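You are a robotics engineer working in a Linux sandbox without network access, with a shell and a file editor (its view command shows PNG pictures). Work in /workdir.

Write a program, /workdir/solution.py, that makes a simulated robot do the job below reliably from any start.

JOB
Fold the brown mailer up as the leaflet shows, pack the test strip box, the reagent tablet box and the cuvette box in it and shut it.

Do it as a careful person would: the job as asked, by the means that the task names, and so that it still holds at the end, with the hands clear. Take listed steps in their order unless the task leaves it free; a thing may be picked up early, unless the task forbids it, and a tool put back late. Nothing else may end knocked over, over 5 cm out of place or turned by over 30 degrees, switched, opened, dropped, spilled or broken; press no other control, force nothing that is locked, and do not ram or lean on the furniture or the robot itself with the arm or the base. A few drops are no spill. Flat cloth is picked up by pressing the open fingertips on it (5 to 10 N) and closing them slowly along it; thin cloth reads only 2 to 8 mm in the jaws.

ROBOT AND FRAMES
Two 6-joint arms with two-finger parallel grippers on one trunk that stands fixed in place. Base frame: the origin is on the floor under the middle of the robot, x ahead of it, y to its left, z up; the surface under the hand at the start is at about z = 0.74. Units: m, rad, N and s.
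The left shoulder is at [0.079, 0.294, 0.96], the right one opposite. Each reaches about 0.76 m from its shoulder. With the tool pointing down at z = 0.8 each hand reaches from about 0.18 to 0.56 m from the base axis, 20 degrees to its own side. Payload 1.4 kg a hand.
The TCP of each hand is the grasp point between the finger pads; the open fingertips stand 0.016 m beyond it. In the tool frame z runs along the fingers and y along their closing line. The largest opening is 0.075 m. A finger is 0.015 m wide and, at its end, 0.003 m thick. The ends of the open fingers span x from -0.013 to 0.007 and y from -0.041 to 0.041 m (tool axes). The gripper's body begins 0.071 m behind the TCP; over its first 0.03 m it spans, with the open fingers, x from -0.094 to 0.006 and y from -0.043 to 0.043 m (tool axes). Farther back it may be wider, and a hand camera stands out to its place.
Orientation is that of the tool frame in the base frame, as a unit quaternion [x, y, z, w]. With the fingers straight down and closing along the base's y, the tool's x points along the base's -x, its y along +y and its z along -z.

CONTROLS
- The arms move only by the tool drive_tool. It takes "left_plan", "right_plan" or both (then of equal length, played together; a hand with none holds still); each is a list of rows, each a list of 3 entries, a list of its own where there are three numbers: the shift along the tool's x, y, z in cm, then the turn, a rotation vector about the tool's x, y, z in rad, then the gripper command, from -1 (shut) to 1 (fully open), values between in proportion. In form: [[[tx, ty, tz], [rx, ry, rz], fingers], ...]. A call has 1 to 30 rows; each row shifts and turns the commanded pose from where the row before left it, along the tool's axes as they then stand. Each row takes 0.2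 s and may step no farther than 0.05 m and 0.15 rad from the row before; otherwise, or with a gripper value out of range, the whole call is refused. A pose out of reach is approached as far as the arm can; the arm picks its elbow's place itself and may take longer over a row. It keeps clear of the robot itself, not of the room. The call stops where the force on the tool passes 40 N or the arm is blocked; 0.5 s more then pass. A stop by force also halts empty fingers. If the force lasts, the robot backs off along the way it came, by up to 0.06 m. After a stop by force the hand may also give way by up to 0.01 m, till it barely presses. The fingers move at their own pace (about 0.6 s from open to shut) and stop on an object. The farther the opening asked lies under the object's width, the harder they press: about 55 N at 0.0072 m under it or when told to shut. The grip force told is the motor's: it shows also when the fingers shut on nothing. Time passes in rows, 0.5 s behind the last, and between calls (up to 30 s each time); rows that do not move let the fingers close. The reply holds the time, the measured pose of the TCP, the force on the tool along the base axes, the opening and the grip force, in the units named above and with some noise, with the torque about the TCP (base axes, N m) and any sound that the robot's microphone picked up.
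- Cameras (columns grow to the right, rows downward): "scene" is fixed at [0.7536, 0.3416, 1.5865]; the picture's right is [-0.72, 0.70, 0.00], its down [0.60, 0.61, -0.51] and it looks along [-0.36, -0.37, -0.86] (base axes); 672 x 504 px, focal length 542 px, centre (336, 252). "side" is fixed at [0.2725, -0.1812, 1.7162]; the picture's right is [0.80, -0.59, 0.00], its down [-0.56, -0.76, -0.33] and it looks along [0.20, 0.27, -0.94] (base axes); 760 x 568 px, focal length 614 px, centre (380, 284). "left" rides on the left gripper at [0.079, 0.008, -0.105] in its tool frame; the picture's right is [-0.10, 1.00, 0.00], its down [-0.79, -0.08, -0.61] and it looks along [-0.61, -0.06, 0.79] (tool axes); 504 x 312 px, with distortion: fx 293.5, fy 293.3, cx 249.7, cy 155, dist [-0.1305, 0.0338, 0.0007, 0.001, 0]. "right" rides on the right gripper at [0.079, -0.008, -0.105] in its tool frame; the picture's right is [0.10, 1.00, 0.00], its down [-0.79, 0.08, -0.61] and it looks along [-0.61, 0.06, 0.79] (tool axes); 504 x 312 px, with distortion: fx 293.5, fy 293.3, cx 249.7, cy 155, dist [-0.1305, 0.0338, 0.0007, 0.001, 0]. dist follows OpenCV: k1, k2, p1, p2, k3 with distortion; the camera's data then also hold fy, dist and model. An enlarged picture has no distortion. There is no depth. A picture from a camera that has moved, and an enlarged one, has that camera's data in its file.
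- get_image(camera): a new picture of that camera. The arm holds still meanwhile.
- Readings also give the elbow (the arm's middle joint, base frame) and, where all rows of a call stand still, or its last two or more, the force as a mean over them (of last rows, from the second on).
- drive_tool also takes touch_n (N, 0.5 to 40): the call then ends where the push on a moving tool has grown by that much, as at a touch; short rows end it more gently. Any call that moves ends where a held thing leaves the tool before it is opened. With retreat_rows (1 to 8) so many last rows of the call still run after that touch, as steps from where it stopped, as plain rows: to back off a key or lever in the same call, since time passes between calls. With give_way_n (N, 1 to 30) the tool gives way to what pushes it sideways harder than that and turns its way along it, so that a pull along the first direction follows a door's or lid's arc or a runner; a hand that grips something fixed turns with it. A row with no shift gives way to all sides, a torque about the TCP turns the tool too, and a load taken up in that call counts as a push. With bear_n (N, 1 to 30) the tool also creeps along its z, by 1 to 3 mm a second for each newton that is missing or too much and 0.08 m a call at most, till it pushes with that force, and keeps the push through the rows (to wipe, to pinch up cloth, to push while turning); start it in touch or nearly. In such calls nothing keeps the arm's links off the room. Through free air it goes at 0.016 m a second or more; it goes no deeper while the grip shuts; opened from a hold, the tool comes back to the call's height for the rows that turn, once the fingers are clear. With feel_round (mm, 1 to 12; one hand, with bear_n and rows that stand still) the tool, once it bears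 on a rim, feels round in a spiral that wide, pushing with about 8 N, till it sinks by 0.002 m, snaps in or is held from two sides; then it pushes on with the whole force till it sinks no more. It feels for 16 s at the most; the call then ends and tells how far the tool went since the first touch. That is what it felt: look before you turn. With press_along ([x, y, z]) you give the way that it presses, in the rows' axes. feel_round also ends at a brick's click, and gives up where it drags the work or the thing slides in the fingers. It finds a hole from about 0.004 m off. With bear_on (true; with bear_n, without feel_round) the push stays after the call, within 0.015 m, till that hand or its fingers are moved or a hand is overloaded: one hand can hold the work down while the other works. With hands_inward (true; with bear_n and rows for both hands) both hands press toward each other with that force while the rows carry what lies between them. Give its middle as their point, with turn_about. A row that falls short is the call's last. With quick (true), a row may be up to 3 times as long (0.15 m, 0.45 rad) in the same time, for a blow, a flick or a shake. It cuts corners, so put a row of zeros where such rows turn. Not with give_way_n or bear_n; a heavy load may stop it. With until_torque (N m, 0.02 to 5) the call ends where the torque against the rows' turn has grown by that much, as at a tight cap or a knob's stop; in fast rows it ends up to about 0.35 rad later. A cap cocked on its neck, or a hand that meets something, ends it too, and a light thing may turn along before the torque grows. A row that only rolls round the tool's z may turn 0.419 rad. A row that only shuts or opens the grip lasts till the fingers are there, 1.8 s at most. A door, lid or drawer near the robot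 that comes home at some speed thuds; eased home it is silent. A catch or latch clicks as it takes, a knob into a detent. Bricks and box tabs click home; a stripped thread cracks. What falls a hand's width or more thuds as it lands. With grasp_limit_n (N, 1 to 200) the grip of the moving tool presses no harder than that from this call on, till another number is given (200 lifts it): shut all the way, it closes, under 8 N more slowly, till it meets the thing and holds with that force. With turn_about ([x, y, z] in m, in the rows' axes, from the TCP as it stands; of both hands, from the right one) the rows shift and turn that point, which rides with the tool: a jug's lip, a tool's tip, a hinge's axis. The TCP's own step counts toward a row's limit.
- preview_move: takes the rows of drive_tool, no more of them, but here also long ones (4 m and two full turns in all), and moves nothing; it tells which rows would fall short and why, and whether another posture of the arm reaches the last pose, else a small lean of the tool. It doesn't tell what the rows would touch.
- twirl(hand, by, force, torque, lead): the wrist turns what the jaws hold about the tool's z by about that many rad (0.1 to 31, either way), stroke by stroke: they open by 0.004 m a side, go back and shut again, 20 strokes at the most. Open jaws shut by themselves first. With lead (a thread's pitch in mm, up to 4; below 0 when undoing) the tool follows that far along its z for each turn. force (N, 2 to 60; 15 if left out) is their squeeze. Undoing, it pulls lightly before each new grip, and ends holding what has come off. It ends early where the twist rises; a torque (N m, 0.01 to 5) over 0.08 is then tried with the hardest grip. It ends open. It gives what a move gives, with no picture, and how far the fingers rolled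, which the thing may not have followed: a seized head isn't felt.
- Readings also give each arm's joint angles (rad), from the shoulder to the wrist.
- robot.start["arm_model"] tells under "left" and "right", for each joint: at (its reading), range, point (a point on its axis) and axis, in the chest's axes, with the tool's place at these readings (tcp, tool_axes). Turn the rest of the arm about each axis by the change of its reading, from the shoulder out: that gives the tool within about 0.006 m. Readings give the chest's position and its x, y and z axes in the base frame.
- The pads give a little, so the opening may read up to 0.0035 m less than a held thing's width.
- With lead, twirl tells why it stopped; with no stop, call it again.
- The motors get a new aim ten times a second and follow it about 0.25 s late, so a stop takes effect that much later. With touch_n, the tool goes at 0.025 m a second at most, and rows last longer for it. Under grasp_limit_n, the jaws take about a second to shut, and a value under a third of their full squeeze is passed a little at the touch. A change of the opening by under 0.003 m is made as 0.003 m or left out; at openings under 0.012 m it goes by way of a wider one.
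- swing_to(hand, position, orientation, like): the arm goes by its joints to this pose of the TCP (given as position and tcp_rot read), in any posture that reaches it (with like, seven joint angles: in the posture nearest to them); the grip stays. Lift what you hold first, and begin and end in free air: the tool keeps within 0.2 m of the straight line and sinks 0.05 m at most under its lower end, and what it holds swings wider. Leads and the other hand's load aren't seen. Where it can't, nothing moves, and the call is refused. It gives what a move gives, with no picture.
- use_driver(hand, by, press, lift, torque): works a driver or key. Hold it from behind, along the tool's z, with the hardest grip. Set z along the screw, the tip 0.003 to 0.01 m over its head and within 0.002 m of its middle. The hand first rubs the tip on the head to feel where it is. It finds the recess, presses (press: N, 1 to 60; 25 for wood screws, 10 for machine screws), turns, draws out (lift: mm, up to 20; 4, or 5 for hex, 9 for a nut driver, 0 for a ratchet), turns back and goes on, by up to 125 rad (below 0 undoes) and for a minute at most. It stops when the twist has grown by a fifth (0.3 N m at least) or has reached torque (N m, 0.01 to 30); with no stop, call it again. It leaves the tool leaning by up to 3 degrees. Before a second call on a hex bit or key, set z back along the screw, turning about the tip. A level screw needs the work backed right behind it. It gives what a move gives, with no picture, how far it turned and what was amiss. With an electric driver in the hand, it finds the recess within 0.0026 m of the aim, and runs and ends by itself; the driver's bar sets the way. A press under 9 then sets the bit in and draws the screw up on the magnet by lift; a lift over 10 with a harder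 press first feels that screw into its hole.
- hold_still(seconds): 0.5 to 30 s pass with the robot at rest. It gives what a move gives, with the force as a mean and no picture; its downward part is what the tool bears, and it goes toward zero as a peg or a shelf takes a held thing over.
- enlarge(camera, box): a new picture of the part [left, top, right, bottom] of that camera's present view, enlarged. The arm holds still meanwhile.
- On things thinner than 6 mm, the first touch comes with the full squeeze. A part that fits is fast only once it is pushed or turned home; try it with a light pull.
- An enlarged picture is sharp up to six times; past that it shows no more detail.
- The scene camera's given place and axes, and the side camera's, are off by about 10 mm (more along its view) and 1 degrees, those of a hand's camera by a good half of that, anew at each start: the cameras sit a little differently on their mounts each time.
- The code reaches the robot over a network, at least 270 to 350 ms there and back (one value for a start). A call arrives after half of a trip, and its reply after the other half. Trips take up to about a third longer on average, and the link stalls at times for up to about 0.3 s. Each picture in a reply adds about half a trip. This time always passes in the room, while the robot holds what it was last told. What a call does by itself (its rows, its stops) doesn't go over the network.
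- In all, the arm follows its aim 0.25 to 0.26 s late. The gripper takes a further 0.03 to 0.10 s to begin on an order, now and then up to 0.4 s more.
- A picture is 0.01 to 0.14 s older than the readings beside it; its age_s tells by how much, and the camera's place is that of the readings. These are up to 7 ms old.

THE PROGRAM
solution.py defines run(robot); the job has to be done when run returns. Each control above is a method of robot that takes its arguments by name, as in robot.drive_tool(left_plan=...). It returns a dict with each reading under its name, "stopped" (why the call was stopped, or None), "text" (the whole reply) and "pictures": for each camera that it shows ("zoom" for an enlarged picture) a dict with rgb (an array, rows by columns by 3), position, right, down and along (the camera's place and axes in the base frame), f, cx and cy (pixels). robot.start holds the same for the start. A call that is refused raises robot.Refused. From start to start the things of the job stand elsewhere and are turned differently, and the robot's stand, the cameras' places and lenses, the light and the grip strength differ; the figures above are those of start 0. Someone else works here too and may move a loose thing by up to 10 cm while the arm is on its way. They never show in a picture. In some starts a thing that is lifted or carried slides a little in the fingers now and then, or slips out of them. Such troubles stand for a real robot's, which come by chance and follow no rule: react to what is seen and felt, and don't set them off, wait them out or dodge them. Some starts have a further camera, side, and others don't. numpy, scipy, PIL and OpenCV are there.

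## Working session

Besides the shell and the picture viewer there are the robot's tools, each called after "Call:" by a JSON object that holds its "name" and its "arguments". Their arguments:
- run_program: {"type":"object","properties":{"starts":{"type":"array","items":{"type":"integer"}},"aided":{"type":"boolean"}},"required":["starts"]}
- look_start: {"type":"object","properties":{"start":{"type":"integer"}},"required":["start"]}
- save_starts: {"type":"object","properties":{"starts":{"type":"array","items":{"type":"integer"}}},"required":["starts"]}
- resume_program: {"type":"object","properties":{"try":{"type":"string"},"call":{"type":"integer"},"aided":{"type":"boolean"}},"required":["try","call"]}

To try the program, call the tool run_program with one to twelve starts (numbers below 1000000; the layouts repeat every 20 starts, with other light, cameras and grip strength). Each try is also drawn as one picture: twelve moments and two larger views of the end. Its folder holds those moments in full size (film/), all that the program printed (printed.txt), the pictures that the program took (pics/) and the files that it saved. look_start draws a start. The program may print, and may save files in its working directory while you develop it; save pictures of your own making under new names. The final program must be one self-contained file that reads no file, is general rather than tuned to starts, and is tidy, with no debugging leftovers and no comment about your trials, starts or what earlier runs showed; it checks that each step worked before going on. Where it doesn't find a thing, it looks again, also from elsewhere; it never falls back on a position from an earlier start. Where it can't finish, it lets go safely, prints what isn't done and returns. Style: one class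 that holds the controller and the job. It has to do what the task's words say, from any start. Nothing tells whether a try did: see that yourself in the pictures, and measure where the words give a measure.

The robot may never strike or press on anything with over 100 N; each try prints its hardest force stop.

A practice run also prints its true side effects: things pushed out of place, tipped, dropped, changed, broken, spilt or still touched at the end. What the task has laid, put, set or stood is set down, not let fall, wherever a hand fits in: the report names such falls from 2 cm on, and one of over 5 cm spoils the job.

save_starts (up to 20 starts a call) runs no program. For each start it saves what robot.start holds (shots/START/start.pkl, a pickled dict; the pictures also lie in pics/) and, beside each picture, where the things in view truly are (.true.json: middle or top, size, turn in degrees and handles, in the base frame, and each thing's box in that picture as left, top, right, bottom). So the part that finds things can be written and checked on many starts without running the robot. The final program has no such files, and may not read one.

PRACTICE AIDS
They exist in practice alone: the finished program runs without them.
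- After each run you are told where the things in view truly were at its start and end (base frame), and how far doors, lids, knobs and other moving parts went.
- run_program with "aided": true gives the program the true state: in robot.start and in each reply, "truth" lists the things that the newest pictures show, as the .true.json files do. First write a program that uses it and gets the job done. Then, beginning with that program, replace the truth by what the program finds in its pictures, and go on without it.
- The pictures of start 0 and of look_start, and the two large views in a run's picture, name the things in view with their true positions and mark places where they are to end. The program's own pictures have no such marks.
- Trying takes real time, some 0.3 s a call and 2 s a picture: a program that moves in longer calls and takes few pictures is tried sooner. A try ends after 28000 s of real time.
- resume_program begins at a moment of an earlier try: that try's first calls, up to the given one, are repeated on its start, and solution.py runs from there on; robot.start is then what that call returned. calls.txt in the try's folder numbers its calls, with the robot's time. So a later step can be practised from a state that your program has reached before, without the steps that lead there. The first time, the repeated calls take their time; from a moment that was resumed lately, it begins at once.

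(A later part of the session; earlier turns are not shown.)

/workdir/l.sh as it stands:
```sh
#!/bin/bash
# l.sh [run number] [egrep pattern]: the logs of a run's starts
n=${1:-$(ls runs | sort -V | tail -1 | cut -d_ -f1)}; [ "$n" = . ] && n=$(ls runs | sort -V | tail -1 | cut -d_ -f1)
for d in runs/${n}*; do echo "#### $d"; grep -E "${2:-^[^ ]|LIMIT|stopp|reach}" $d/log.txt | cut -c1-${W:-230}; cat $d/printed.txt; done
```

```bash
cd /workdir; cat dev.py; cat p2_vision.py
```

```text
# ======== development only
import pickle, time, os, sys, glob, traceback
np.set_printoptions(precision=1,suppress=True,linewidth=220)
LOG=open('log.txt','w');T0=time.time()
def log(*a): LOG.write(' '.join(map(str,a))+'\n'); LOG.flush()
NM={'front wall':'front','back wall':'back','lid':'lid','tuck flap':'flap'}
for _h in HANDS: NM.update({f'{_h} front ear':f'{_h} front ear',f'{_h} back ear':f'{_h} back ear',f'{_h} outer wall':f'{_h} outer',f'{_h} wall top':f'{_h} top',f'{_h} inner wall':f'{_h} inner',f'{_h} lid wing':f'{_h} wing'})
def short(n): return ''.join(w[0] for w in n.split()) if ' ' in n else n
class Spy:
    def __init__(s,robot,n=0,truth={}): s.r=robot; s.start=robot.start; s.Refused=robot.Refused; s.n=n; s.truth={**truth,**{t['name']:t for t in robot.start.get('truth',[])}}
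    def __getattr__(s,k):
        def f(**kw):
            s.n+=1; r=getattr(s.r,k)(**kw)
            s.truth.update({t['name']:t for t in r.get('truth') or []})
            return r
        return f
_fb=find_boxes
def find_boxes(view,name):
    R=_fb(view,name); t=DEV.tbox(name)
    if sys._getframe(1).f_code.co_name=='close_look' or sys._getframe(2).f_code.co_name=='close_look':
        log(f'B #{DEV.robot.n} {short(name)}',*[f'{r[0]:.2f} {r[1]} err {None if t is None else np.r_[(r[1]-t)[:2],((r[1]-t)[2]+90)%180-90]}' for r in R if r[0]>.4]); DEV.dump('box',dict(views=[view],name=name,truth=t))
    elif name=='cuvette box': DEV.dump('far',dict(views=[view],truth={b:DEV.tbox(b) for b in BOXES}))
    return R
class Dev(MailerPacker):
    TRUTH=False; DUMP=True; BLIND=False
    def survey(s,*a,**k):
        if not s.BLIND: return super().survey(*a,**k)
        s.place=s.tplace(); s.folds.update(s.tfolds()); s.folds['floor']*=s.folds['back']<30; s.last.update(U=0,V=0,TH=0)
    def __init__(s,robot,ck=None):
        global DEV; DEV=s
        if ck:
            if isinstance(ck,tuple):
                fh=open(f'/workdir/runs/{ck[0]}/states.pkl','rb'); d=None
                try:
                    while 1:
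                        e=pickle.load(fh)
                        if e['calls']==ck[1]: d=e
                except EOFError: pass
            else: d=pickle.load(open('/workdir/runs/'+ck+'.pkl','rb'))
            s.__dict__.update(d); s.robot=Spy(robot,d['calls'],d.get('truth',{})); s.reading={**s.reading,**robot.start}
        else: super().__init__(Spy(robot)); s.bias=np.zeros(3); s.next=0
        s.last={}; s.views=[]; s.__dict__.setdefault('clicks',0)
    def save(s,name):
        d={k:v for k,v in s.__dict__.items() if k not in('robot','views')}; d['calls']=s.robot.n; d['truth']=s.robot.truth; d['reading']={k:v for k,v in s.reading.items() if k!='pictures'}
        pickle.dump(d,open(name+'.pkl','ab' if name=='states' else 'wb'))
    def dump(s,kind,d):
        if s.DUMP:
            d['views']=[{k:(cv2.imencode('.png',x)[1] if k=='rgb' else x) for k,x in v.items() if k not in('brown','hidden')} for v in d['views']]
            pickle.dump(d,open(f'{kind}_{s.robot.n:03d}_{len(glob.glob(kind+"_*")):03d}.pkl','wb'))
    def tbox(s,name):
        t=s.robot.truth.get(name)
        if t: return np.array([t['centre'][0]*1000,t['centre'][1]*1000,(t['yaw']+90+180)%360-180])+s.bias
    def tplace(s): return s.tbox('brown mailer')
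    def tfolds(s): return {NM[n[13:]]:t['now'] for n,t in s.robot.truth.items() if 'now' in t}|({'floor':s.robot.truth['brown mailer']['tilt']} if s.robot.truth else {})
    def state(s):
        if s.tplace() is None or s.place is None: return ''
        t=s.robot.truth['brown mailer']; st={**s.tfolds(),**dict(zip(('U','V','TH'),s.in_mailer_frame(s.tplace())))}
        o=' '.join(f'{short(k)}={v:.0f}' for k,v in st.items() if abs(v-s.last.get(k,0))>1.2); s.last.update({k:v for k,v in st.items() if abs(v-s.last.get(k,0))>1.2}); return o
    def move(s,left=None,right=None,**kw):
        try: super().move(left,right,**kw)
        finally:
            f=sys._getframe(1)
            while f.f_code.co_name in('drive','sweep','look_from','rest','guide'): f=f.f_back
            o=f"  #{s.robot.n} {f.f_code.co_name}:{f.f_lineno}"
            for h,w in zip(HANDS,(left,right)):
                if w is not None:
                    w=w[-1] if isinstance(w,list) else w; p=s.pose(h,kw.get('place'))[0]
                    o+=f" |{h[0]} {p.round().astype(int)} e{p-w[0]} F{np.round(s.reading[h+'_wrist_force']).astype(int)} g{s.gap(h):.1f}"
            ex=[l[:60]+l[60:][-70:] for l in s.reading['text'].split('\n') if not (l.startswith(('left_','right_','time','chest','stops so')) or 'joints allow' in l)]
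            log(o,*ex,'>',s.state()); s.save('states')
    def wait(s,seconds): super().wait(seconds); log(f'  #{s.robot.n} wait >',s.state()); s.save('states')
    def let_go(s): log('X let_go',repr(sys.exc_info()[1])); super().let_go()
    def solve_errors(s,shots):
        p=s.place; c=super().solve_errors(shots)
        if s.tplace() is not None: s.bias=s.bias+s.place-s.tplace()
        log(f'C cost {c:.1f} shots {len(shots)} coarse {p} -> {s.place} bias {s.bias}'); return c
    def is_packed(s,name):
        sh=[round(float(share_inside(v,name,s.place)),2) for v in s.views]; t=s.tbox(name); t=None if t is None else s.in_mailer_frame(t)
        log('B inside',short(name),*sh,'true',t,s.robot.truth.get(name,{}).get('tilt'))
        return super().is_packed(name)
    def search(s):
        r=super().search(); log('B search',{short(k):(len(v),v[:1]) for k,v in r.items()}); return r
    def estimate(s,views,creases):
        p,f=s.place.copy(),dict(s.folds); s.dump('sv',dict(views=views,place=p,folds=f,creases=creases,tplace=s.tplace(),tfolds=s.tfolds())); t0=time.time()
        try: super().estimate(views,creases)
        except Trouble:
            log('X estimate failed')
            if not s.TRUTH: raise
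        tf=s.tfolds()
        log(f'S #{s.robot.n} {s.place} err {None if s.tplace() is None else s.place-s.tplace()}',' '.join(f'{short(k)}={v:.0f}'+(f'({s.folds[k]:.0f})' if abs(s.folds[k]-v)>2.5 else '') for k,v in tf.items() if abs(v)>2.5 or abs(s.folds[k])>2.5) if tf else {short(k):round(v) for k,v in s.folds.items() if abs(v)>2})
        if s.TRUTH: s.place=s.tplace(); s.folds.update(tf); s.folds['floor']*=s.folds['back']<30
        s.last.update(U=0,V=0,TH=0); s.save('states')
    def go(s,last=99):
        for i,(text,step) in enumerate(list(s.steps())):
            if s.next<=i<=last:
                log(f'== {i} {text}{s.free_depth if i==1 else str()}: call {s.robot.n} t {s.reading["time"]:.0f} real {time.time()-T0:.0f}'); s.next=i; s.save(f'ck{i}')
                try: step()
                except (Trouble,s.robot.Refused) as e: log('X FAILED',text,repr(e)); return
                except Exception: log('X',traceback.format_exc()); return
        s.next=last+1; s.save(f'ck{last+1}'); log(f'== end: call {s.robot.n} t {s.reading["time"]:.0f} real {time.time()-T0:.0f}')
        for b in BOXES:
            if s.tbox(b) is not None: log('E',b,s.in_mailer_frame(s.tbox(b)),s.robot.truth[b]['centre'][2],s.robot.truth[b]['tilt'])


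def rim_samples(spacing=4.0):
    """For each panel, points along the top and bottom of its outline and the outline's direction."""
    samples = {}
    for name, panel in PANELS.items():
        corners = np.array(panel[3], float)
        points, ways = [], []
        for a, b in zip(corners, np.roll(corners, -1, 0)):
            length = np.linalg.norm(b - a)
            count = max(1, round(length / spacing))
            for k in range(count):
                for z in (0, CARD):
                    points.append([*(a + (b - a) * (k + 0.5) / count), z])
                    ways.append([*((b - a) / length), 0])
        solid = np.array([[*corner, z] for corner in corners for z in (0, CARD)])
        samples[name] = np.array(points), np.array(ways), solid
    return samples


RIMS = rim_samples()


def to_pixels(view, points):
    """Pixels of points that are given in the camera's own axes."""
    xy = points[:, :2] / np.maximum(points[:, 2:], 1e-3)
    if view.get('dist') is not None:
        k1, k2, p1, p2 = view['dist'][:4]
        r2 = np.minimum((xy ** 2).sum(1, keepdims=True), 1.6)
        x, y = xy[:, :1], xy[:, 1:]
        xy = xy * (1 + k1 * r2 + k2 * r2 * r2) + np.c_[2 * p1 * x * y + p2 * (r2 + 2 * x * x),
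                                                       p1 * (r2 + 2 * y * y) + 2 * p2 * x * y]
    return xy * [view['f'], view.get('fy', view['f'])] + [view['cx'], view['cy']]


def project(view, points):
    return to_pixels(view, (np.atleast_2d(points) - view['eye']) @ view['rot'].T)


def nudged(view, change):
    """The view with its camera turned about a point in front of it, and shifted."""
    rot = turn(change[:3]) @ view['rot']
    pivot = view['eye'] + view['depth'] * view['rot'][2]
    return {**view, 'rot': rot, 'eye': pivot - rot.T @ (view['depth'] * Z + change[3:])}


def sample(image, pixels):
    pixels = pixels.astype(np.float32)
    return cv2.remap(image, pixels[..., 0], pixels[..., 1], cv2.INTER_LINEAR, borderMode=cv2.BORDER_CONSTANT)


def own_fingers(rgb):
    """Where a hand camera's picture shows the dark gripper it rides on."""
    light = cv2.GaussianBlur(rgb.max(2).astype(np.float32), (0, 0), 1)
    dark = (light < 0.22 * np.percentile(light, 85)).astype(np.uint8)
    dark[:100] = 0
    dark[-3:] = 1
    labels = cv2.connectedComponents(dark)[1]
    return cv2.dilate((labels == labels[-1, 0]).astype(np.uint8), np.ones((7, 7))) > 0


def brownness(rgb):
    """1 on brown card, -1 on the blue table and about 0 on grey things, in light and in shadow."""
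    smooth = cv2.GaussianBlur(rgb.astype(np.float32), (0, 0), 0.7)
    red, blue, light = smooth[..., 0], smooth[..., 2], smooth.mean(2)
    hue = (red - blue) / (red + blue + 12)
    lit = light > 0.8 * np.percentile(light, 60)
    card, table = hue[lit & (hue > 0.08)], hue[lit & (hue < -0.08)]
    high = np.median(card) if len(card) > 200 else 0.22
    low = np.median(table) if len(table) > 200 else -0.22
    return np.clip((hue - (high + low) / 2) / (0.3 * (high - low)), -1, 1).astype(np.float32)


def box_colour(view, name):
    """Where a view has the colour of this box, judged against the colour of the table."""
    logs = np.log(cv2.GaussianBlur(view['rgb'].astype(np.float32), (0, 0), 0.7) + 8)
    table = logs[view['brown'] < -0.5]
    table = table if len(table) > 200 else logs.reshape(-1, 3)
    logs -= np.median(table[table[:, 1] >= np.median(table[:, 1])], 0)
    warmth, redness, light = logs[..., 0] - logs[..., 2], logs[..., 0] - logs[..., 1], logs.mean(2)
    shade = np.maximum(-light, 0)
    if name == 'test strip box':
        mask = redness > 0.47 + 0.18 * shade
    elif name == 'reagent tablet box':
        mask = warmth < -0.22 - 0.36 * shade
    else:
        mask = (warmth > np.clip(0.26 - 0.3 * light, 0.18, 0.3)) & (warmth < 0.55 + 0.3 * shade) & (shade < 1.2)
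    mask = cv2.morphologyEx((mask & (view['hidden'] == 0)).astype(np.uint8), cv2.MORPH_OPEN, np.ones((2, 2)))
    gaps = 3 if name == 'cuvette box' else 7  # the print breaks the coloured boxes up
    mask = cv2.morphologyEx(mask, cv2.MORPH_CLOSE, np.ones((gaps, gaps)))
    return cv2.morphologyEx(mask, cv2.MORPH_OPEN, np.ones((5, 5)))


def find_boxes(view, name):
    """Score (1 at best) and place of each patch of a view that may be this box, lying flat."""
    length, width, height = BOXES[name]
    foot = height * (0.7 if name == 'cuvette box' else 0.4)
    corners = np.array([(u * length / 2, v * width / 2, z) for u in (1, -1) for v in (1, -1) for z in (foot, height)])

    def outline(place):
        rot, origin = frame_of(place)
        return cv2.convexHull(project(view, corners @ rot.T + origin).astype(np.float32))

    def overlap(place):
        model = outline(place)
        both = cv2.intersectConvexConvex(model, patch)[0]
        return both / (cv2.contourArea(model) + cv2.contourArea(patch) - both)

    found = []
    for contour in cv2.findContours(box_colour(view, name), cv2.RETR_EXTERNAL, cv2.CHAIN_APPROX_SIMPLE)[0]:
        patch = cv2.convexHull(contour.astype(np.float32))
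        if cv2.contourArea(contour) < max(120, 0.55 * cv2.contourArea(patch)):
            continue
        middle = on_level(view, (patch.min(0) + patch.max(0)).ravel() / 2, (foot + height) / 2)
        if not (100 < middle[0] < 800 and abs(middle[1]) < 620):
            continue
        place = max((np.r_[middle, yaw] for yaw in range(-90, 90, 10)), key=overlap)
        for step in (4, 2, 2, 1, 1, 0.5):
            for unit in np.eye(3):
                place = max((place + k * step * unit for k in (0, -1, 1, -2, 2)), key=overlap)
        found.append((overlap(place), place))
    return found


def share_inside(view, name, place):
    """What share of this box's top a view shows between the mailer's walls."""
    rot, origin = frame_of(place)
    points = np.array([(u, v, 20) for u in range(-48, 49, 2) for v in range(-86, 87, 2)]) @ rot.T + origin
    return 4 * sample(box_colour(view, name), project(view, points)[None]).sum() / np.prod(BOXES[name][:2])


def on_level(view, pixel, height):
    """The x and y at which a pixel's ray comes down to this height over the table."""
    ray = Z.copy()
    for _ in range(12):
        ray[:2] += (pixel - to_pixels(view, ray[None])[0]) / view['f']
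    ray = ray @ view['rot']
    return (view['eye'] + ray * (TABLE + height - view['eye'][2]) / min(ray[2], -1e-3))[:2]


def from_above(view, xs, ys):
    """A view's brownness, laid out on a grid on the table; 0 where unseen."""
    points = np.stack([*np.meshgrid(xs, ys, indexing='ij'), np.full((len(xs), len(ys)), TABLE)], -1)
    seen = (points.reshape(-1, 3) - view['eye']) @ view['rot'].T
    pixels = np.where(seen[:, 2:] > 20, to_pixels(view, seen), -9)
    return sample(view['brown'], pixels.reshape(len(xs), len(ys), 2))


def footprint(place, xs, ys):
    """Which cells of a grid on the table the flat blank covers."""
    mask = np.zeros((len(xs), len(ys)), np.uint8)
    for panel in PANELS.values():
        corners = np.array(panel[3]) @ about(Z, place[2])[:2, :2].T + place[:2]
        cells = (corners - [xs[0], ys[0]])[:, ::-1] / (xs[1] - xs[0])
        cv2.fillConvexPoly(mask, np.round(cells * 16).astype(np.int32), 1, shift=4)
    return mask


def find_blank(views):
    """The score (1 at best) and place at which the flat blank covers card and has table around it."""
    xs, ys, around = np.arange(0, 900, 6.0), np.arange(-600, 600, 6.0), np.arange(-318, 319, 6.0)
    charts = np.array([from_above(view, xs, ys) for view in views])
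    chart = (charts.sum(0) / (np.abs(charts).sum(0) + 0.2)).astype(np.float32)
    best = -1, None
    for yaw in range(-180, 180, 4):
        inside = footprint(np.array([0, 0, yaw]), around, around)
        ring = cv2.dilate(inside, np.ones((9, 9))) - inside
        score = cv2.filter2D(chart, -1, (inside / inside.sum() - ring / ring.sum()) / 2,
                             borderType=cv2.BORDER_CONSTANT)
        row, col = np.unravel_index(score.argmax(), score.shape)
        if score[row, col] > best[0]:
            best = score[row, col], np.array([xs[row], ys[col], yaw])
    return best


def free_depth(views, place):
    """Up to which x the table is free behind the flat blank."""
    xs, ys = np.arange(place[0], 900, 4.0), np.arange(-90, 90, 4.0)
    table = np.any([from_above(view, xs, ys) < -0.5 for view in views], 0)
    free = (table | (cv2.dilate(footprint(place, xs, ys), np.ones((7, 7))) > 0)).mean(1) > 0.5
    return xs[np.argmin(np.r_[free[:-1], False])]


def against_table(view, depth):
    """The view, with brown counting as card only where the free table lies behind it."""
    points = np.array([(x, y, TABLE) for x in np.linspace(150, depth, 12) for y in np.linspace(-550, 550, 23)])
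    seen = (points - view['eye']) @ view['rot'].T
    pixels = np.clip(to_pixels(view, seen[seen[:, 2] > 15]), -2e4, 2e4).astype(np.int32)
    table = cv2.fillConvexPoly(np.zeros_like(view['brown']), cv2.convexHull(pixels), 1)
    return {**view, 'brown': np.minimum(view['brown'], table)}


def placed_frames(place, folds):
    rot, origin = frame_of(place)
    return {name: (rot @ r, rot @ t + origin) for name, (r, t) in panel_frames(folds).items()}


def silhouette(view, frames):
    """The mailer's outline in a view: panel numbers, points in their panels, pixels, outward normals."""
    height, width = view['rgb'].shape[:2]
    mask = np.zeros((height * 4, width * 4), np.uint8)
    parts = []
    for number, (name, (points, ways, solid)) in enumerate(RIMS.items()):
        rot = view['rot'] @ frames[name][0]
        shift = view['rot'] @ (frames[name][1] - view['eye'])
        seen = points @ rot.T + shift
        hull = np.r_[seen, solid @ rot.T + shift]
        hull = hull[hull[:, 2] > 15]
        if len(hull) > 2:
            corners = np.clip((to_pixels(view, hull) + 0.5) * 4, -2e4, 2e4).astype(np.int32)
            cv2.fillConvexPoly(mask, cv2.convexHull(corners), 1)
        parts.append((np.full(len(points), number), points, seen, seen + 0.5 * ways @ rot.T))
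    numbers, points, seen, ahead = map(np.concatenate, zip(*parts))
    pixels = to_pixels(view, seen)
    along = to_pixels(view, ahead) - pixels
    normals = along[:, ::-1] * [1, -1] / (np.linalg.norm(along, axis=1, keepdims=True) + 1e-9)

    def covered(distance):
        return sample(mask, ((pixels + normals * distance + 0.5) * 4 - 0.5)[None])[0] > 0

    normals[covered(2) & ~covered(-2)] *= -1
    keep = (seen[:, 2] > 20) & (pixels > 5).all(1) & (pixels < [width - 6, height - 6]).all(1)
    keep &= ~covered(0.7) & ~covered(3) & ~covered(5) & covered(-2) & covered(-5)
    return numbers[keep], points[keep], pixels[keep], normals[keep]


def covered_card(views, place, folds):
    """How many more pixels of card than of table the mailer would cover in the views."""
    solids = [RIMS[name][2] @ rot.T + shift for name, (rot, shift) in placed_frames(place, folds).items()]
    corners, ends, total = np.concatenate(solids), np.cumsum([len(solid) for solid in solids])[:-1], 0
    for view in views:
        seen = (corners - view['eye']) @ view['rot'].T
        pixels = np.clip(to_pixels(view, seen) * 8, -2e5, 2e5).astype(np.int32)
        brown = view['brown'][::2, ::2]
        mask = np.zeros(brown.shape, np.uint8)
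        for panel, ahead in zip(np.split(pixels, ends), np.split(seen[:, 2] > 15, ends)):
            if ahead.sum() > 2:
                cv2.fillConvexPoly(mask, cv2.convexHull(panel[ahead]), 1, shift=4)
        total += 4 * brown[mask > 0].sum()
    return total


def rough_fit(views, place, folds, creases=()):
    """Tries the creases' angles and the place, one at a time, for what covers the card best."""
    def state(x):
        return place + x[:3], {**folds, **{name: folds.get(name, 0) + x[3 + k] for k, name in enumerate(creases)}}

    def score(x):
        return covered_card(views, *state(x)) - len(views) * (4 * np.abs(x[:3]).sum() + np.abs(x[3:]).sum())

    x = np.zeros(3 + len(creases))
    for step in (8, 4, 2):
        for k, unit in enumerate(np.eye(len(x))):
            if k < 3:
                changes = np.arange(-4, 5) * step * (0.4 if k == 2 else 1)
            else:
                now = folds.get(creases[k - 3], 0) + x[k]
                changes = np.r_[0, np.arange(-40, 125, 2 * step) - now]
            x = max((x + change * unit for change in changes), key=score)
    return state(x)


def wide_fit(views, place, folds):
    """The place, within a hand's breadth of this one, at which the mailer covers the card best."""
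    changes = itertools.product(range(-120, 121, 30), range(-120, 121, 30), range(-30, 31, 15))
    return max((place + change for change in changes), key=lambda moved: covered_card(views, moved, folds))


def card_edges(brown, pixels, normals, reach):
    """How far along each normal the card gives way to the table, and where it clearly does."""
    steps = np.arange(-reach - 4, reach + 4.1, 0.5)
    profile = sample(brown, pixels[:, None] + normals[:, None] * steps[None, :, None])
    sums = np.cumsum(np.pad(profile, ((0, 0), (1, 0))), 1)
    at, rows = np.arange(8, len(steps) - 8), np.arange(len(pixels))
    inside, outside = (sums[:, at] - sums[:, at - 8]) / 8, (sums[:, at + 1] - sums[:, at + 9]) / 8
    score = np.where((inside > 0.35) & (outside > 0.35), inside + outside - 0.3 * (steps[at] / reach) ** 2, -9)
    best = score.argmax(1)
    near = profile[rows[:, None], at[best][:, None] + np.arange(-3, 4)]
    return steps[at[best]] + 0.25 * near.sum(1), score[rows, best] > 0.8


def fit_mailer(views, place, folds, place_doubt, fold_doubts=None, camera_doubt=(0.2, 0.7), reach=30):
    """Moves the mailer, its creases and the cameras, each within its doubt, till the outline fits."""
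    names = list(fold_doubts or {})
    doubt = np.r_[place_doubt, [fold_doubts[name] for name in names],
                  np.tile(np.repeat([np.radians(camera_doubt[0]), camera_doubt[1]], 3), len(views))]
    first = 3 + len(names)

    def state(z):
        x = z * doubt
        bent = {**folds, **{name: folds.get(name, 0) + x[3 + k] for k, name in enumerate(names)}}
        return place + x[:3], bent, [nudged(view, x[first + 6 * k:][:6]) for k, view in enumerate(views)]

    def misses(z):
        where, bent, cameras = state(z)
        rots, shifts = map(np.array, zip(*placed_frames(where, bent).values()))
        return np.concatenate([
            ((project(camera, np.einsum('nij,nj->ni', rots[numbers], points) + shifts[numbers]) - found)
             * normals).sum(1) for camera, (numbers, points, found, normals) in zip(cameras, matches)])

    z = np.zeros(len(doubt))
    for span in [s for s in (48, 36, 24, 16, 10, 6) if s <= reach * 1.2] + [4, 3, 3]:
        where, bent, cameras = state(z)
        frames, matches, expected = placed_frames(where, bent), [], 0
        for camera in cameras:
            numbers, points, pixels, normals = silhouette(camera, frames)
            if len(pixels):
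                offset, clear = card_edges(camera['brown'], pixels, normals, span)
                expected += (sample(camera['hidden'], pixels[None]) == 0).sum()
            else:
                offset, clear = np.zeros(0), np.zeros(0, bool)
            matches.append((numbers[clear], points[clear], (pixels + normals * offset[:, None])[clear],
                            normals[clear]))
        if sum(len(match[0]) for match in matches) < 12:
            return None
        miss = misses(z)
        slope = np.stack([(misses(z + 1e-3 * e) - miss) / 1e-3 for e in np.eye(len(z))], 1)
        for k in range(5):
            scale = max(span / (3 + 1.5 * k), 0.7)
            weight = 0.25 / (scale ** 2 + miss ** 2)
            information = slope.T @ (slope * weight[:, None]) + np.eye(len(z))
            step = -np.linalg.solve(information, slope.T @ (weight * miss) + z)
            z, miss = z + step, miss + slope @ step
    where, bent, cameras = state(z)
    return {'place': where, 'folds': bent, 'views': cameras, 'count': (np.abs(miss) < 1.5).sum(), 'expected': expected,
            'spread': np.linalg.inv(information) * np.outer(doubt, doubt)}


def fingertip_pixel(light, guess):
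    """The end of the dark finger that points up near this pixel."""
    col, row = np.round(guess).astype(int)
    window = cv2.resize(light[row - 30:row + 30, col - 28:col + 28], None, fx=4, fy=4,
                        interpolation=cv2.INTER_CUBIC)
    dark = window < (np.percentile(window, 5) + np.median(window[:100])) / 2
    _, labels, stats, _ = cv2.connectedComponentsWithStats(dark.astype(np.uint8))
    finger = labels == 1 + stats[1:, cv2.CC_STAT_AREA].argmax()
    top = min(np.argmax(finger.sum(1) >= 8), len(finger) - 13)
    return np.array([(np.flatnonzero(finger[top + 12]).mean() + 0.5) / 4 + col - 28.5, top / 4 + row - 30.5])
```

Call:
{"name": "resume_program", "arguments": {"try": "070_start2", "call": 452, "aided": true}}

```text
start 2: the program ran to its end; ended at 977 s after 43 calls; force stops 0; side effects: none; picture: runs/073_start2/film.png
truly, at the start (base frame, m): brown mailer middle [0.39, 0.005, 0.741], turned -73.0 degrees; test strip box middle [0.538, 0.283, 0.748], turned 91.0 degrees; brown mailer inside top [0.394, 0.006, 0.743], turned -73.0 degrees; reagent tablet box middle [0.669, 0.327, 0.749], turned -153.0 degrees; cuvette box middle [0.362, -0.331, 0.748], turned -63.0 degrees; brown mailer front wall middle [0.31, -0.02, 0.741], turned to -0.0 degrees (shut 90.0, open 0.0); brown mailer right front ear middle [0.346, -0.133, 0.741], turned to -0.0 degrees (shut 90.0, open 0.0); brown mailer left front ear middle [0.276, 0.094, 0.741], turned to -0.0 degrees (shut 90.0, open 0.0); brown mailer right outer wall middle [0.429, -0.118, 0.741], turned to -0.0 degrees (shut 90.0, open 0.0); brown mailer right wall top middle [0.439, -0.151, 0.741], turned to 0.0 degrees (shut 90.0, open 0.0); brown mailer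 left outer wall middle [0.352, 0.128, 0.741], turned to -0.0 degrees (shut 90.0, open 0.0); brown mailer right inner wall middle [0.448, -0.183, 0.741], turned to 0.0 degrees (shut 90.0, open 0.0); brown mailer back wall middle [0.471, 0.03, 0.741], turned to -0.0 degrees (shut 90.0, open 0.0); brown mailer left wall top middle [0.342, 0.16, 0.741], turned to 0.0 degrees (shut 90.0, open 0.0); brown mailer right back ear middle [0.505, -0.084, 0.741], turned to 0.0 degrees (shut 90.0, open 0.0); brown mailer left inner wall middle [0.332, 0.192, 0.741], turned to 0.0 degrees (shut 90.0, open 0.0)
truly, at the end (base frame, m): brown mailer middle [0.359, 0.008, 0.741], turned -87.0 degrees; test strip box middle [0.363, 0.065, 0.751], turned 92.0 degrees; brown mailer inside top [0.363, 0.008, 0.743], turned -87.0 degrees; reagent tablet box middle [0.366, 0.009, 0.752], turned 92.0 degrees; cuvette box middle [0.361, -0.047, 0.751], turned -86.0 degrees; brown mailer left wall top middle [0.355, 0.103, 0.803], turned to 80.9 degrees (shut 90.0, open 0.0); brown mailer right wall top middle [0.364, -0.087, 0.803], turned to 81.2 degrees (shut 90.0, open 0.0); brown mailer left outer wall middle [0.355, 0.106, 0.772], turned to 89.6 degrees (shut 90.0, open 0.0); brown mailer right outer wall middle [0.364, -0.091, 0.772], turned to 89.6 degrees (shut 90.0, open 0.0); brown mailer left front ear middle [0.324, 0.101, 0.771], turned to 89.5 degrees (shut 90.0, open 0.0); brown mailer left lid wing middle [0.355, 0.094, 0.78], turned to 92.3 degrees (shut 90.0, open 0.0); brown mailer left inner wall middle [0.355, 0.099, 0.774], turned to 98.3 degrees (shut 90.0, open 0.0); brown mailer right lid wing middle [0.364, -0.08, 0.78], turned to 89.0 degrees (shut 90.0, open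 0.0); brown mailer right inner wall middle [0.364, -0.084, 0.774], turned to 98.1 degrees (shut 90.0, open 0.0); brown mailer left back ear middle [0.384, 0.104, 0.77], turned to 89.5 degrees (shut 90.0, open 0.0); brown mailer right back ear middle [0.394, -0.086, 0.77], turned to 89.5 degrees (shut 90.0, open 0.0)
truly, parts that move: brown mailer front wall turns from 90 (shut) to 0 (open) degrees: -0 at the start, -0 to 146.2 on the way, 89.1 at the end; brown mailer right front ear turns from 90 (shut) to 0 (open) degrees: -0 at the start, -27.1 to 153.9 on the way, 89.5 at the end; brown mailer left front ear turns from 90 (shut) to 0 (open) degrees: -0 at the start, -27.1 to 151.3 on the way, 89.5 at the end; brown mailer right outer wall turns from 90 (shut) to 0 (open) degrees: -0 at the start, -0.1 to 90.4 on the way, 89.6 at the end; brown mailer right wall top turns from 90 (shut) to 0 (open) degrees: 0 at the start, 0 to 99.2 on the way, 81.2 at the end; brown mailer left outer wall turns from 90 (shut) to 0 (open) degrees: -0 at the start, -0.1 to 90.4 on the way, 89.6 at the end; brown mailer right inner wall turns from 90 (shut) to 0 (open) degrees: 0 at the start, 0 to 107.8 on the way, 98.1 at the end; brown mailer back wall turns from 90 (shut) to 0 (open) degrees: -0 at the start, -0 to 147.3 on the way, 91.3 at the end
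```

```bash
cd /workdir; ./l.sh 073 . | cut -c1-200
```

```text
#### runs/073_start2
== 18 shut the lid: call 452 t 898 real 1439
  #453 shut:1371 |l [64 16 42] e[-1.2  0.9  0.4] F[ 4 -1 -2] g0.0 |r [ 42  15 189] e[-4.1  0.3 -1.7] F[0 0 2] g28.2 > front=89 rfe=90 lfe=90 ro=90 rt=81 lo=90 ri=98 back=89 lt=81 rbe=90 li=98 lbe=90 l
  #454 shut:1376 |r [ 35  13 162] e[-11.3  -2.1  -6.4] F[-6 -4  2] g28.2 > lid=5 flap=100
  #455 shut:1376 |r [ 23  13 160] e[-12.   -1.7  -7.3] F[2 3 6] g23.7 > lid=10 flap=97
  #456 shut:1376 |r [ 12  14 158] e[-10.5  -1.2  -7.6] F[2 2 6] g23.7 > back=91 lid=15 flap=91
  #457 shut:1376 |r [  3  14 155] e[-5.2 -0.8 -6.3] F[2 2 3] g23.7 > lid=20 flap=88
  #458 shut:1376 |r [-12  14 149] e[-4.  -0.6 -4.2] F[5 2 3] g23.4 > lid=30 flap=78
  #459 shut:1376 |r [-27  14 135] e[-6.1 -0.9 -4.3] F[2 0 3] g27.5 > lid=41 flap=71
  #460 shut:1377 |l [60 15 43] e[0.3 0.5 1.3] F[ 5 -1 -2] g0.0 > 
  #461 shut:1378 |r [-32  14 124] e[-4.9 -0.9 -3.3] F[2 1 2] g30.7 > lid=47
  #462 shut:1378 |r [-30  14 125] e[-6.7 -1.9 -4.7] F[-3 -2  3] g30.7 > 
  #463 shut:1378 |r [-29  14 127] e[-7.5 -2.8 -4.8] F[-2 -2  1] g30.7 > lid=45
  #464 shut:1378 |r [-31  13 118] e[-7.5 -3.9 -6.2] F[1 1 2] g34.6 > lid=49 flap=83
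  #465 shut:1378 |r [-29  13 110] e[-7.9 -5.9 -7.7] F[-1  2  2] g37.8 > lid=53 flap=94
  #466 shut:1378 |r [-30  13 110] e[-8.4 -7.1 -8.6] F[-2 -1  1] g37.8 > 
  #467 shut:1378 |r [-26  13 106] e[-9.  -8.2 -8.2] F[-2  0  3] g37.8 > lid=54 flap=104
  #468 shut:1378 |r [-22  13 101] e[-10.3  -9.4  -9.1] F[-6 -2  3] g33.9 > lid=56 flap=114 U=3
  #469 shut:1378 |r [-22  13  96] e[ -9.3 -10.7  -8.9] F[-4 -2  4] g33.9 > lid=59 flap=117
  #470 shut:1378 |r [-23  14  93] e[ -5.9 -10.7  -6.7] F[-2 -1  4] g33.9 > flap=116
  #471 shut:1378 |r [-24  15  92] e[ -4.  -10.8  -6.7] F[-5 -3  2] g34.2 > 
  #472 shut:1378 |r [-25  15  92] e[ -3.  -10.6  -6.6] F[-1  1  2] g34.2 > lid=60
  #473 shut:1378 |r [-26  17  90] e[ 1.7 -8.8 -3.6] F[0 0 3] g31.7 > flap=119
  #474 shut:1378 |r [-28  17  89] e[ 4.2 -7.3 -2.5] F[1 1 3] g32.0 > lid=62 V=2
  #475 shut:1378 |r [-29  17  89] e[ 5.8 -5.5 -1.1] F[1 1 1] g32.0 > 
  #476 shut:1378 |r [-52  18  82] e[-2.2 -3.2 -4.1] F[2 2 1] g42.2 > lid=66 flap=104 U=-13 V=4 TH=3
  #477 shut:1378 |r [-51  16  82] e[-5.8 -2.8 -6.2] F[-1 -2  2] g41.9 > 
  #478 shut:1378 |r [-50  15  82] e[-8.7 -2.7 -7.8] F[-1 -1  1] g41.9 > 
  #479 shut:1378 |r [-51  16  80] e[-7.2 -2.  -4.4] F[0 0 4] g52.2 > 
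  #480 shut:1378 |r [-55  15  68] e[-7.3 -1.9 -5.9] F[1 0 4] g56.3 > lid=74 flap=101
  #481 shut:1381 |r [-61  13  58] e[-4.6 -1.6 -3.1] F[2 1 3] g56.3 > lid=82 flap=96 U=-16 V=2
  #482 shut:1381 |r [-61  13  53] e[-5.1 -1.7 -3.8] F[2 0 4] g56.3 > lid=87 flap=93
  #483 shut:1381 |r [-62  13  51] e[-5.1 -1.6 -3.6] F[0 0 4] g56.3 > lid=89 flap=91
  #484 wait > 
  #485 shut:1384 |l [ 90 219 102] e[ 0.1 -0.5  2.3] F[-3 -2  0] g0.0 |r [ -88 -105  153] e[-1.7 -0.2 -1.7] F[1 4 2] g56.0 > 
  #486 wait > 
  #487 survey:857 |l [-29 159 171] e[ 0.8 -1.5  1.2] F[3 0 0] g74.9 |r [ -31 -160  168] e[-1.1 -0.3 -1.8] F[-3  0 -1] g74.9 > 
  #490 survey:857 |l [ 10 170 172] e[ 0.3 -0.3  1.8] F[-3  2 -1] g74.9 |r [   7 -169  167] e[-2.6  0.6 -2.6] F[2 1 1] g74.9 > 
  #493 survey:857 |l [-39 190 113] e[0.9 0.2 3.1] F[ 0 -1  1] g74.9 |r [ -42 -190  109] e[-1.7 -0.  -1.4] F[-1 -1 -1] g74.9 > 
S #495 [359.5   5.1   2.2] err [-0.1  1.4 -0.4] front=89 rfe=90 lfe=90 ro=90 rt=81 lo=90 ri=98 back=91 lt=81 rbe=90 li=98 lbe=90 lw=92 lid=89(86) rw=89 flap=90(-6)
== end: call 495 t 976 real 1590
E test strip box [   6.2   55.4 -180.6] 0.751 0
E reagent tablet box [   7.1   -0.7 -180.6] 0.752 0
E cuvette box [ -0.  -56.5   1.4] 0.751 0
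```

View /workdir/runs/073_start2/film.png

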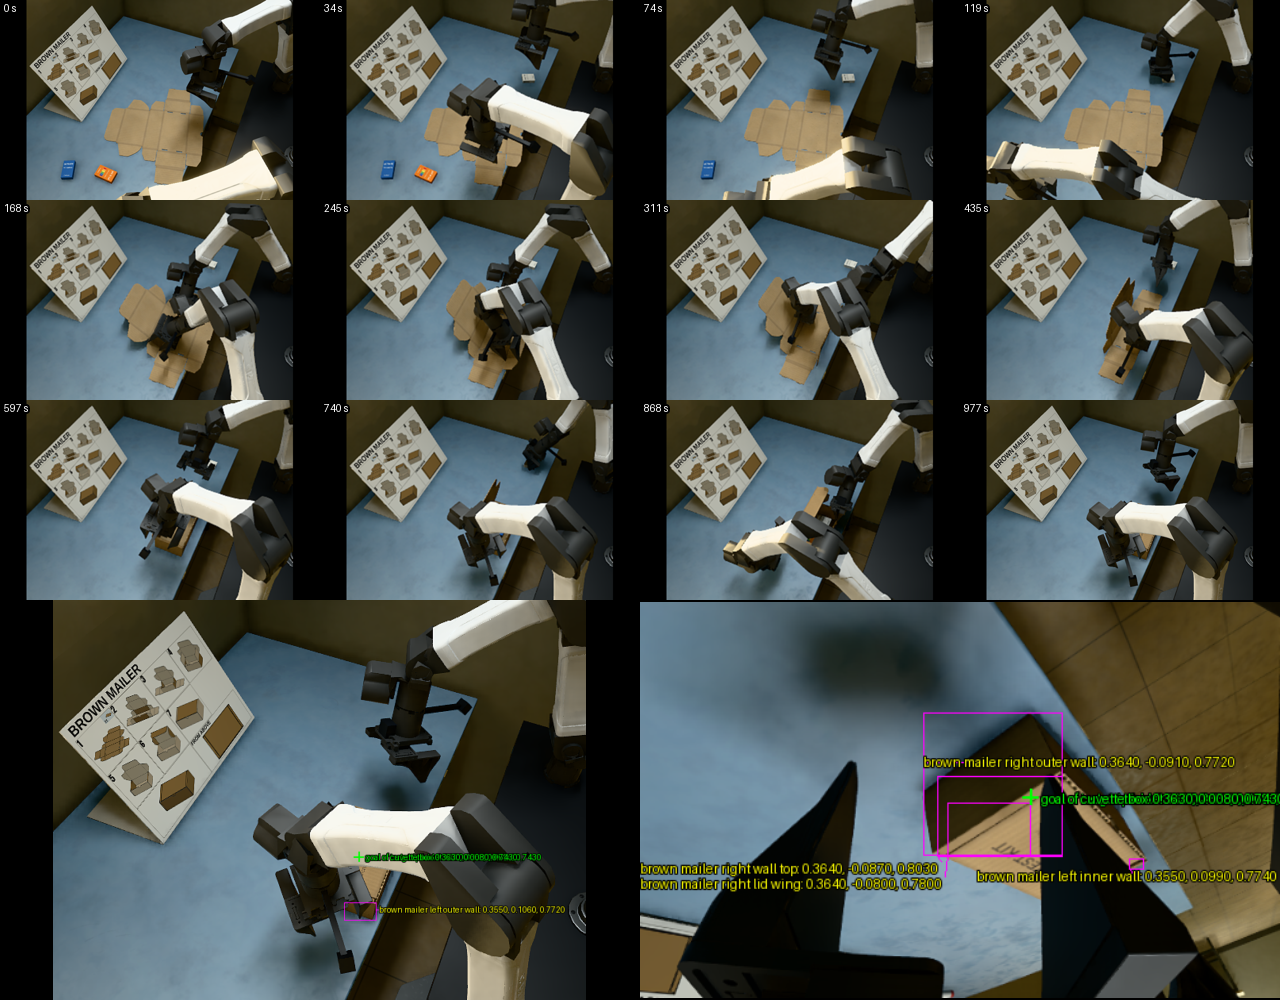

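```bash
cd /workdir; cat off.py; ls runs/073_start2; ls runs/073_start2/film
```

```text
import pickle,json,glob,time,sys
for f in ('p1_geom','p2_vision','p3_ctrl'): exec(open('/workdir/'+f+'.py').read())
np.set_printoptions(precision=1,suppress=True,linewidth=220)
def load(f):
    d=pickle.load(open(f,'rb'))
    for v in d['views']:
        v['rgb']=cv2.imdecode(v['rgb'],1); v['brown']=brownness(v['rgb']); v['hidden']=np.zeros(v['brown'].shape,np.uint8)
        if 'joints' in v: v['hidden']=own_fingers(v['rgb']).astype(np.uint8); v['brown'][v['hidden']>0]=0
    return d
def grey(a): return np.repeat(((np.clip(a,-1,1)+1)*127).astype(np.uint8)[...,None],3,2)
def sheet(ims,cols,w=504,h=312,f='v/s.png'):
    ims=[cv2.resize(i,(w,h),interpolation=cv2.INTER_AREA) for i in ims]; ims+=[ims[0]*0]*(-len(ims)%cols)
    cv2.imwrite('/workdir/'+f,np.concatenate([np.concatenate(ims[k:k+cols],1) for k in range(0,len(ims),cols)])[...,::-1])
def short(n): return ''.join(w[0] for w in n.split()) if ' ' in n else n
def overlay(v,place,folds):
    im=v['rgb'].copy(); n,p,px,nm=silhouette(v,placed_frames(place,folds))
    for q in px: im[int(round(q[1])),int(round(q[0]))]=(255,0,0)
    return im
calls.txt
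ck100.pkl
ck18.pkl
film
film.png
log.txt
pics
printed.txt
solution.py
states.pkl
sv_495_000.pkl
00_0s.png
01_34s.png
02_74s.png
03_119s.png
04_168s.png
05_245s.png
06_311s.png
07_435s.png
08_597s.png
09_740s.png
10_868s.png
11_977s.png
```

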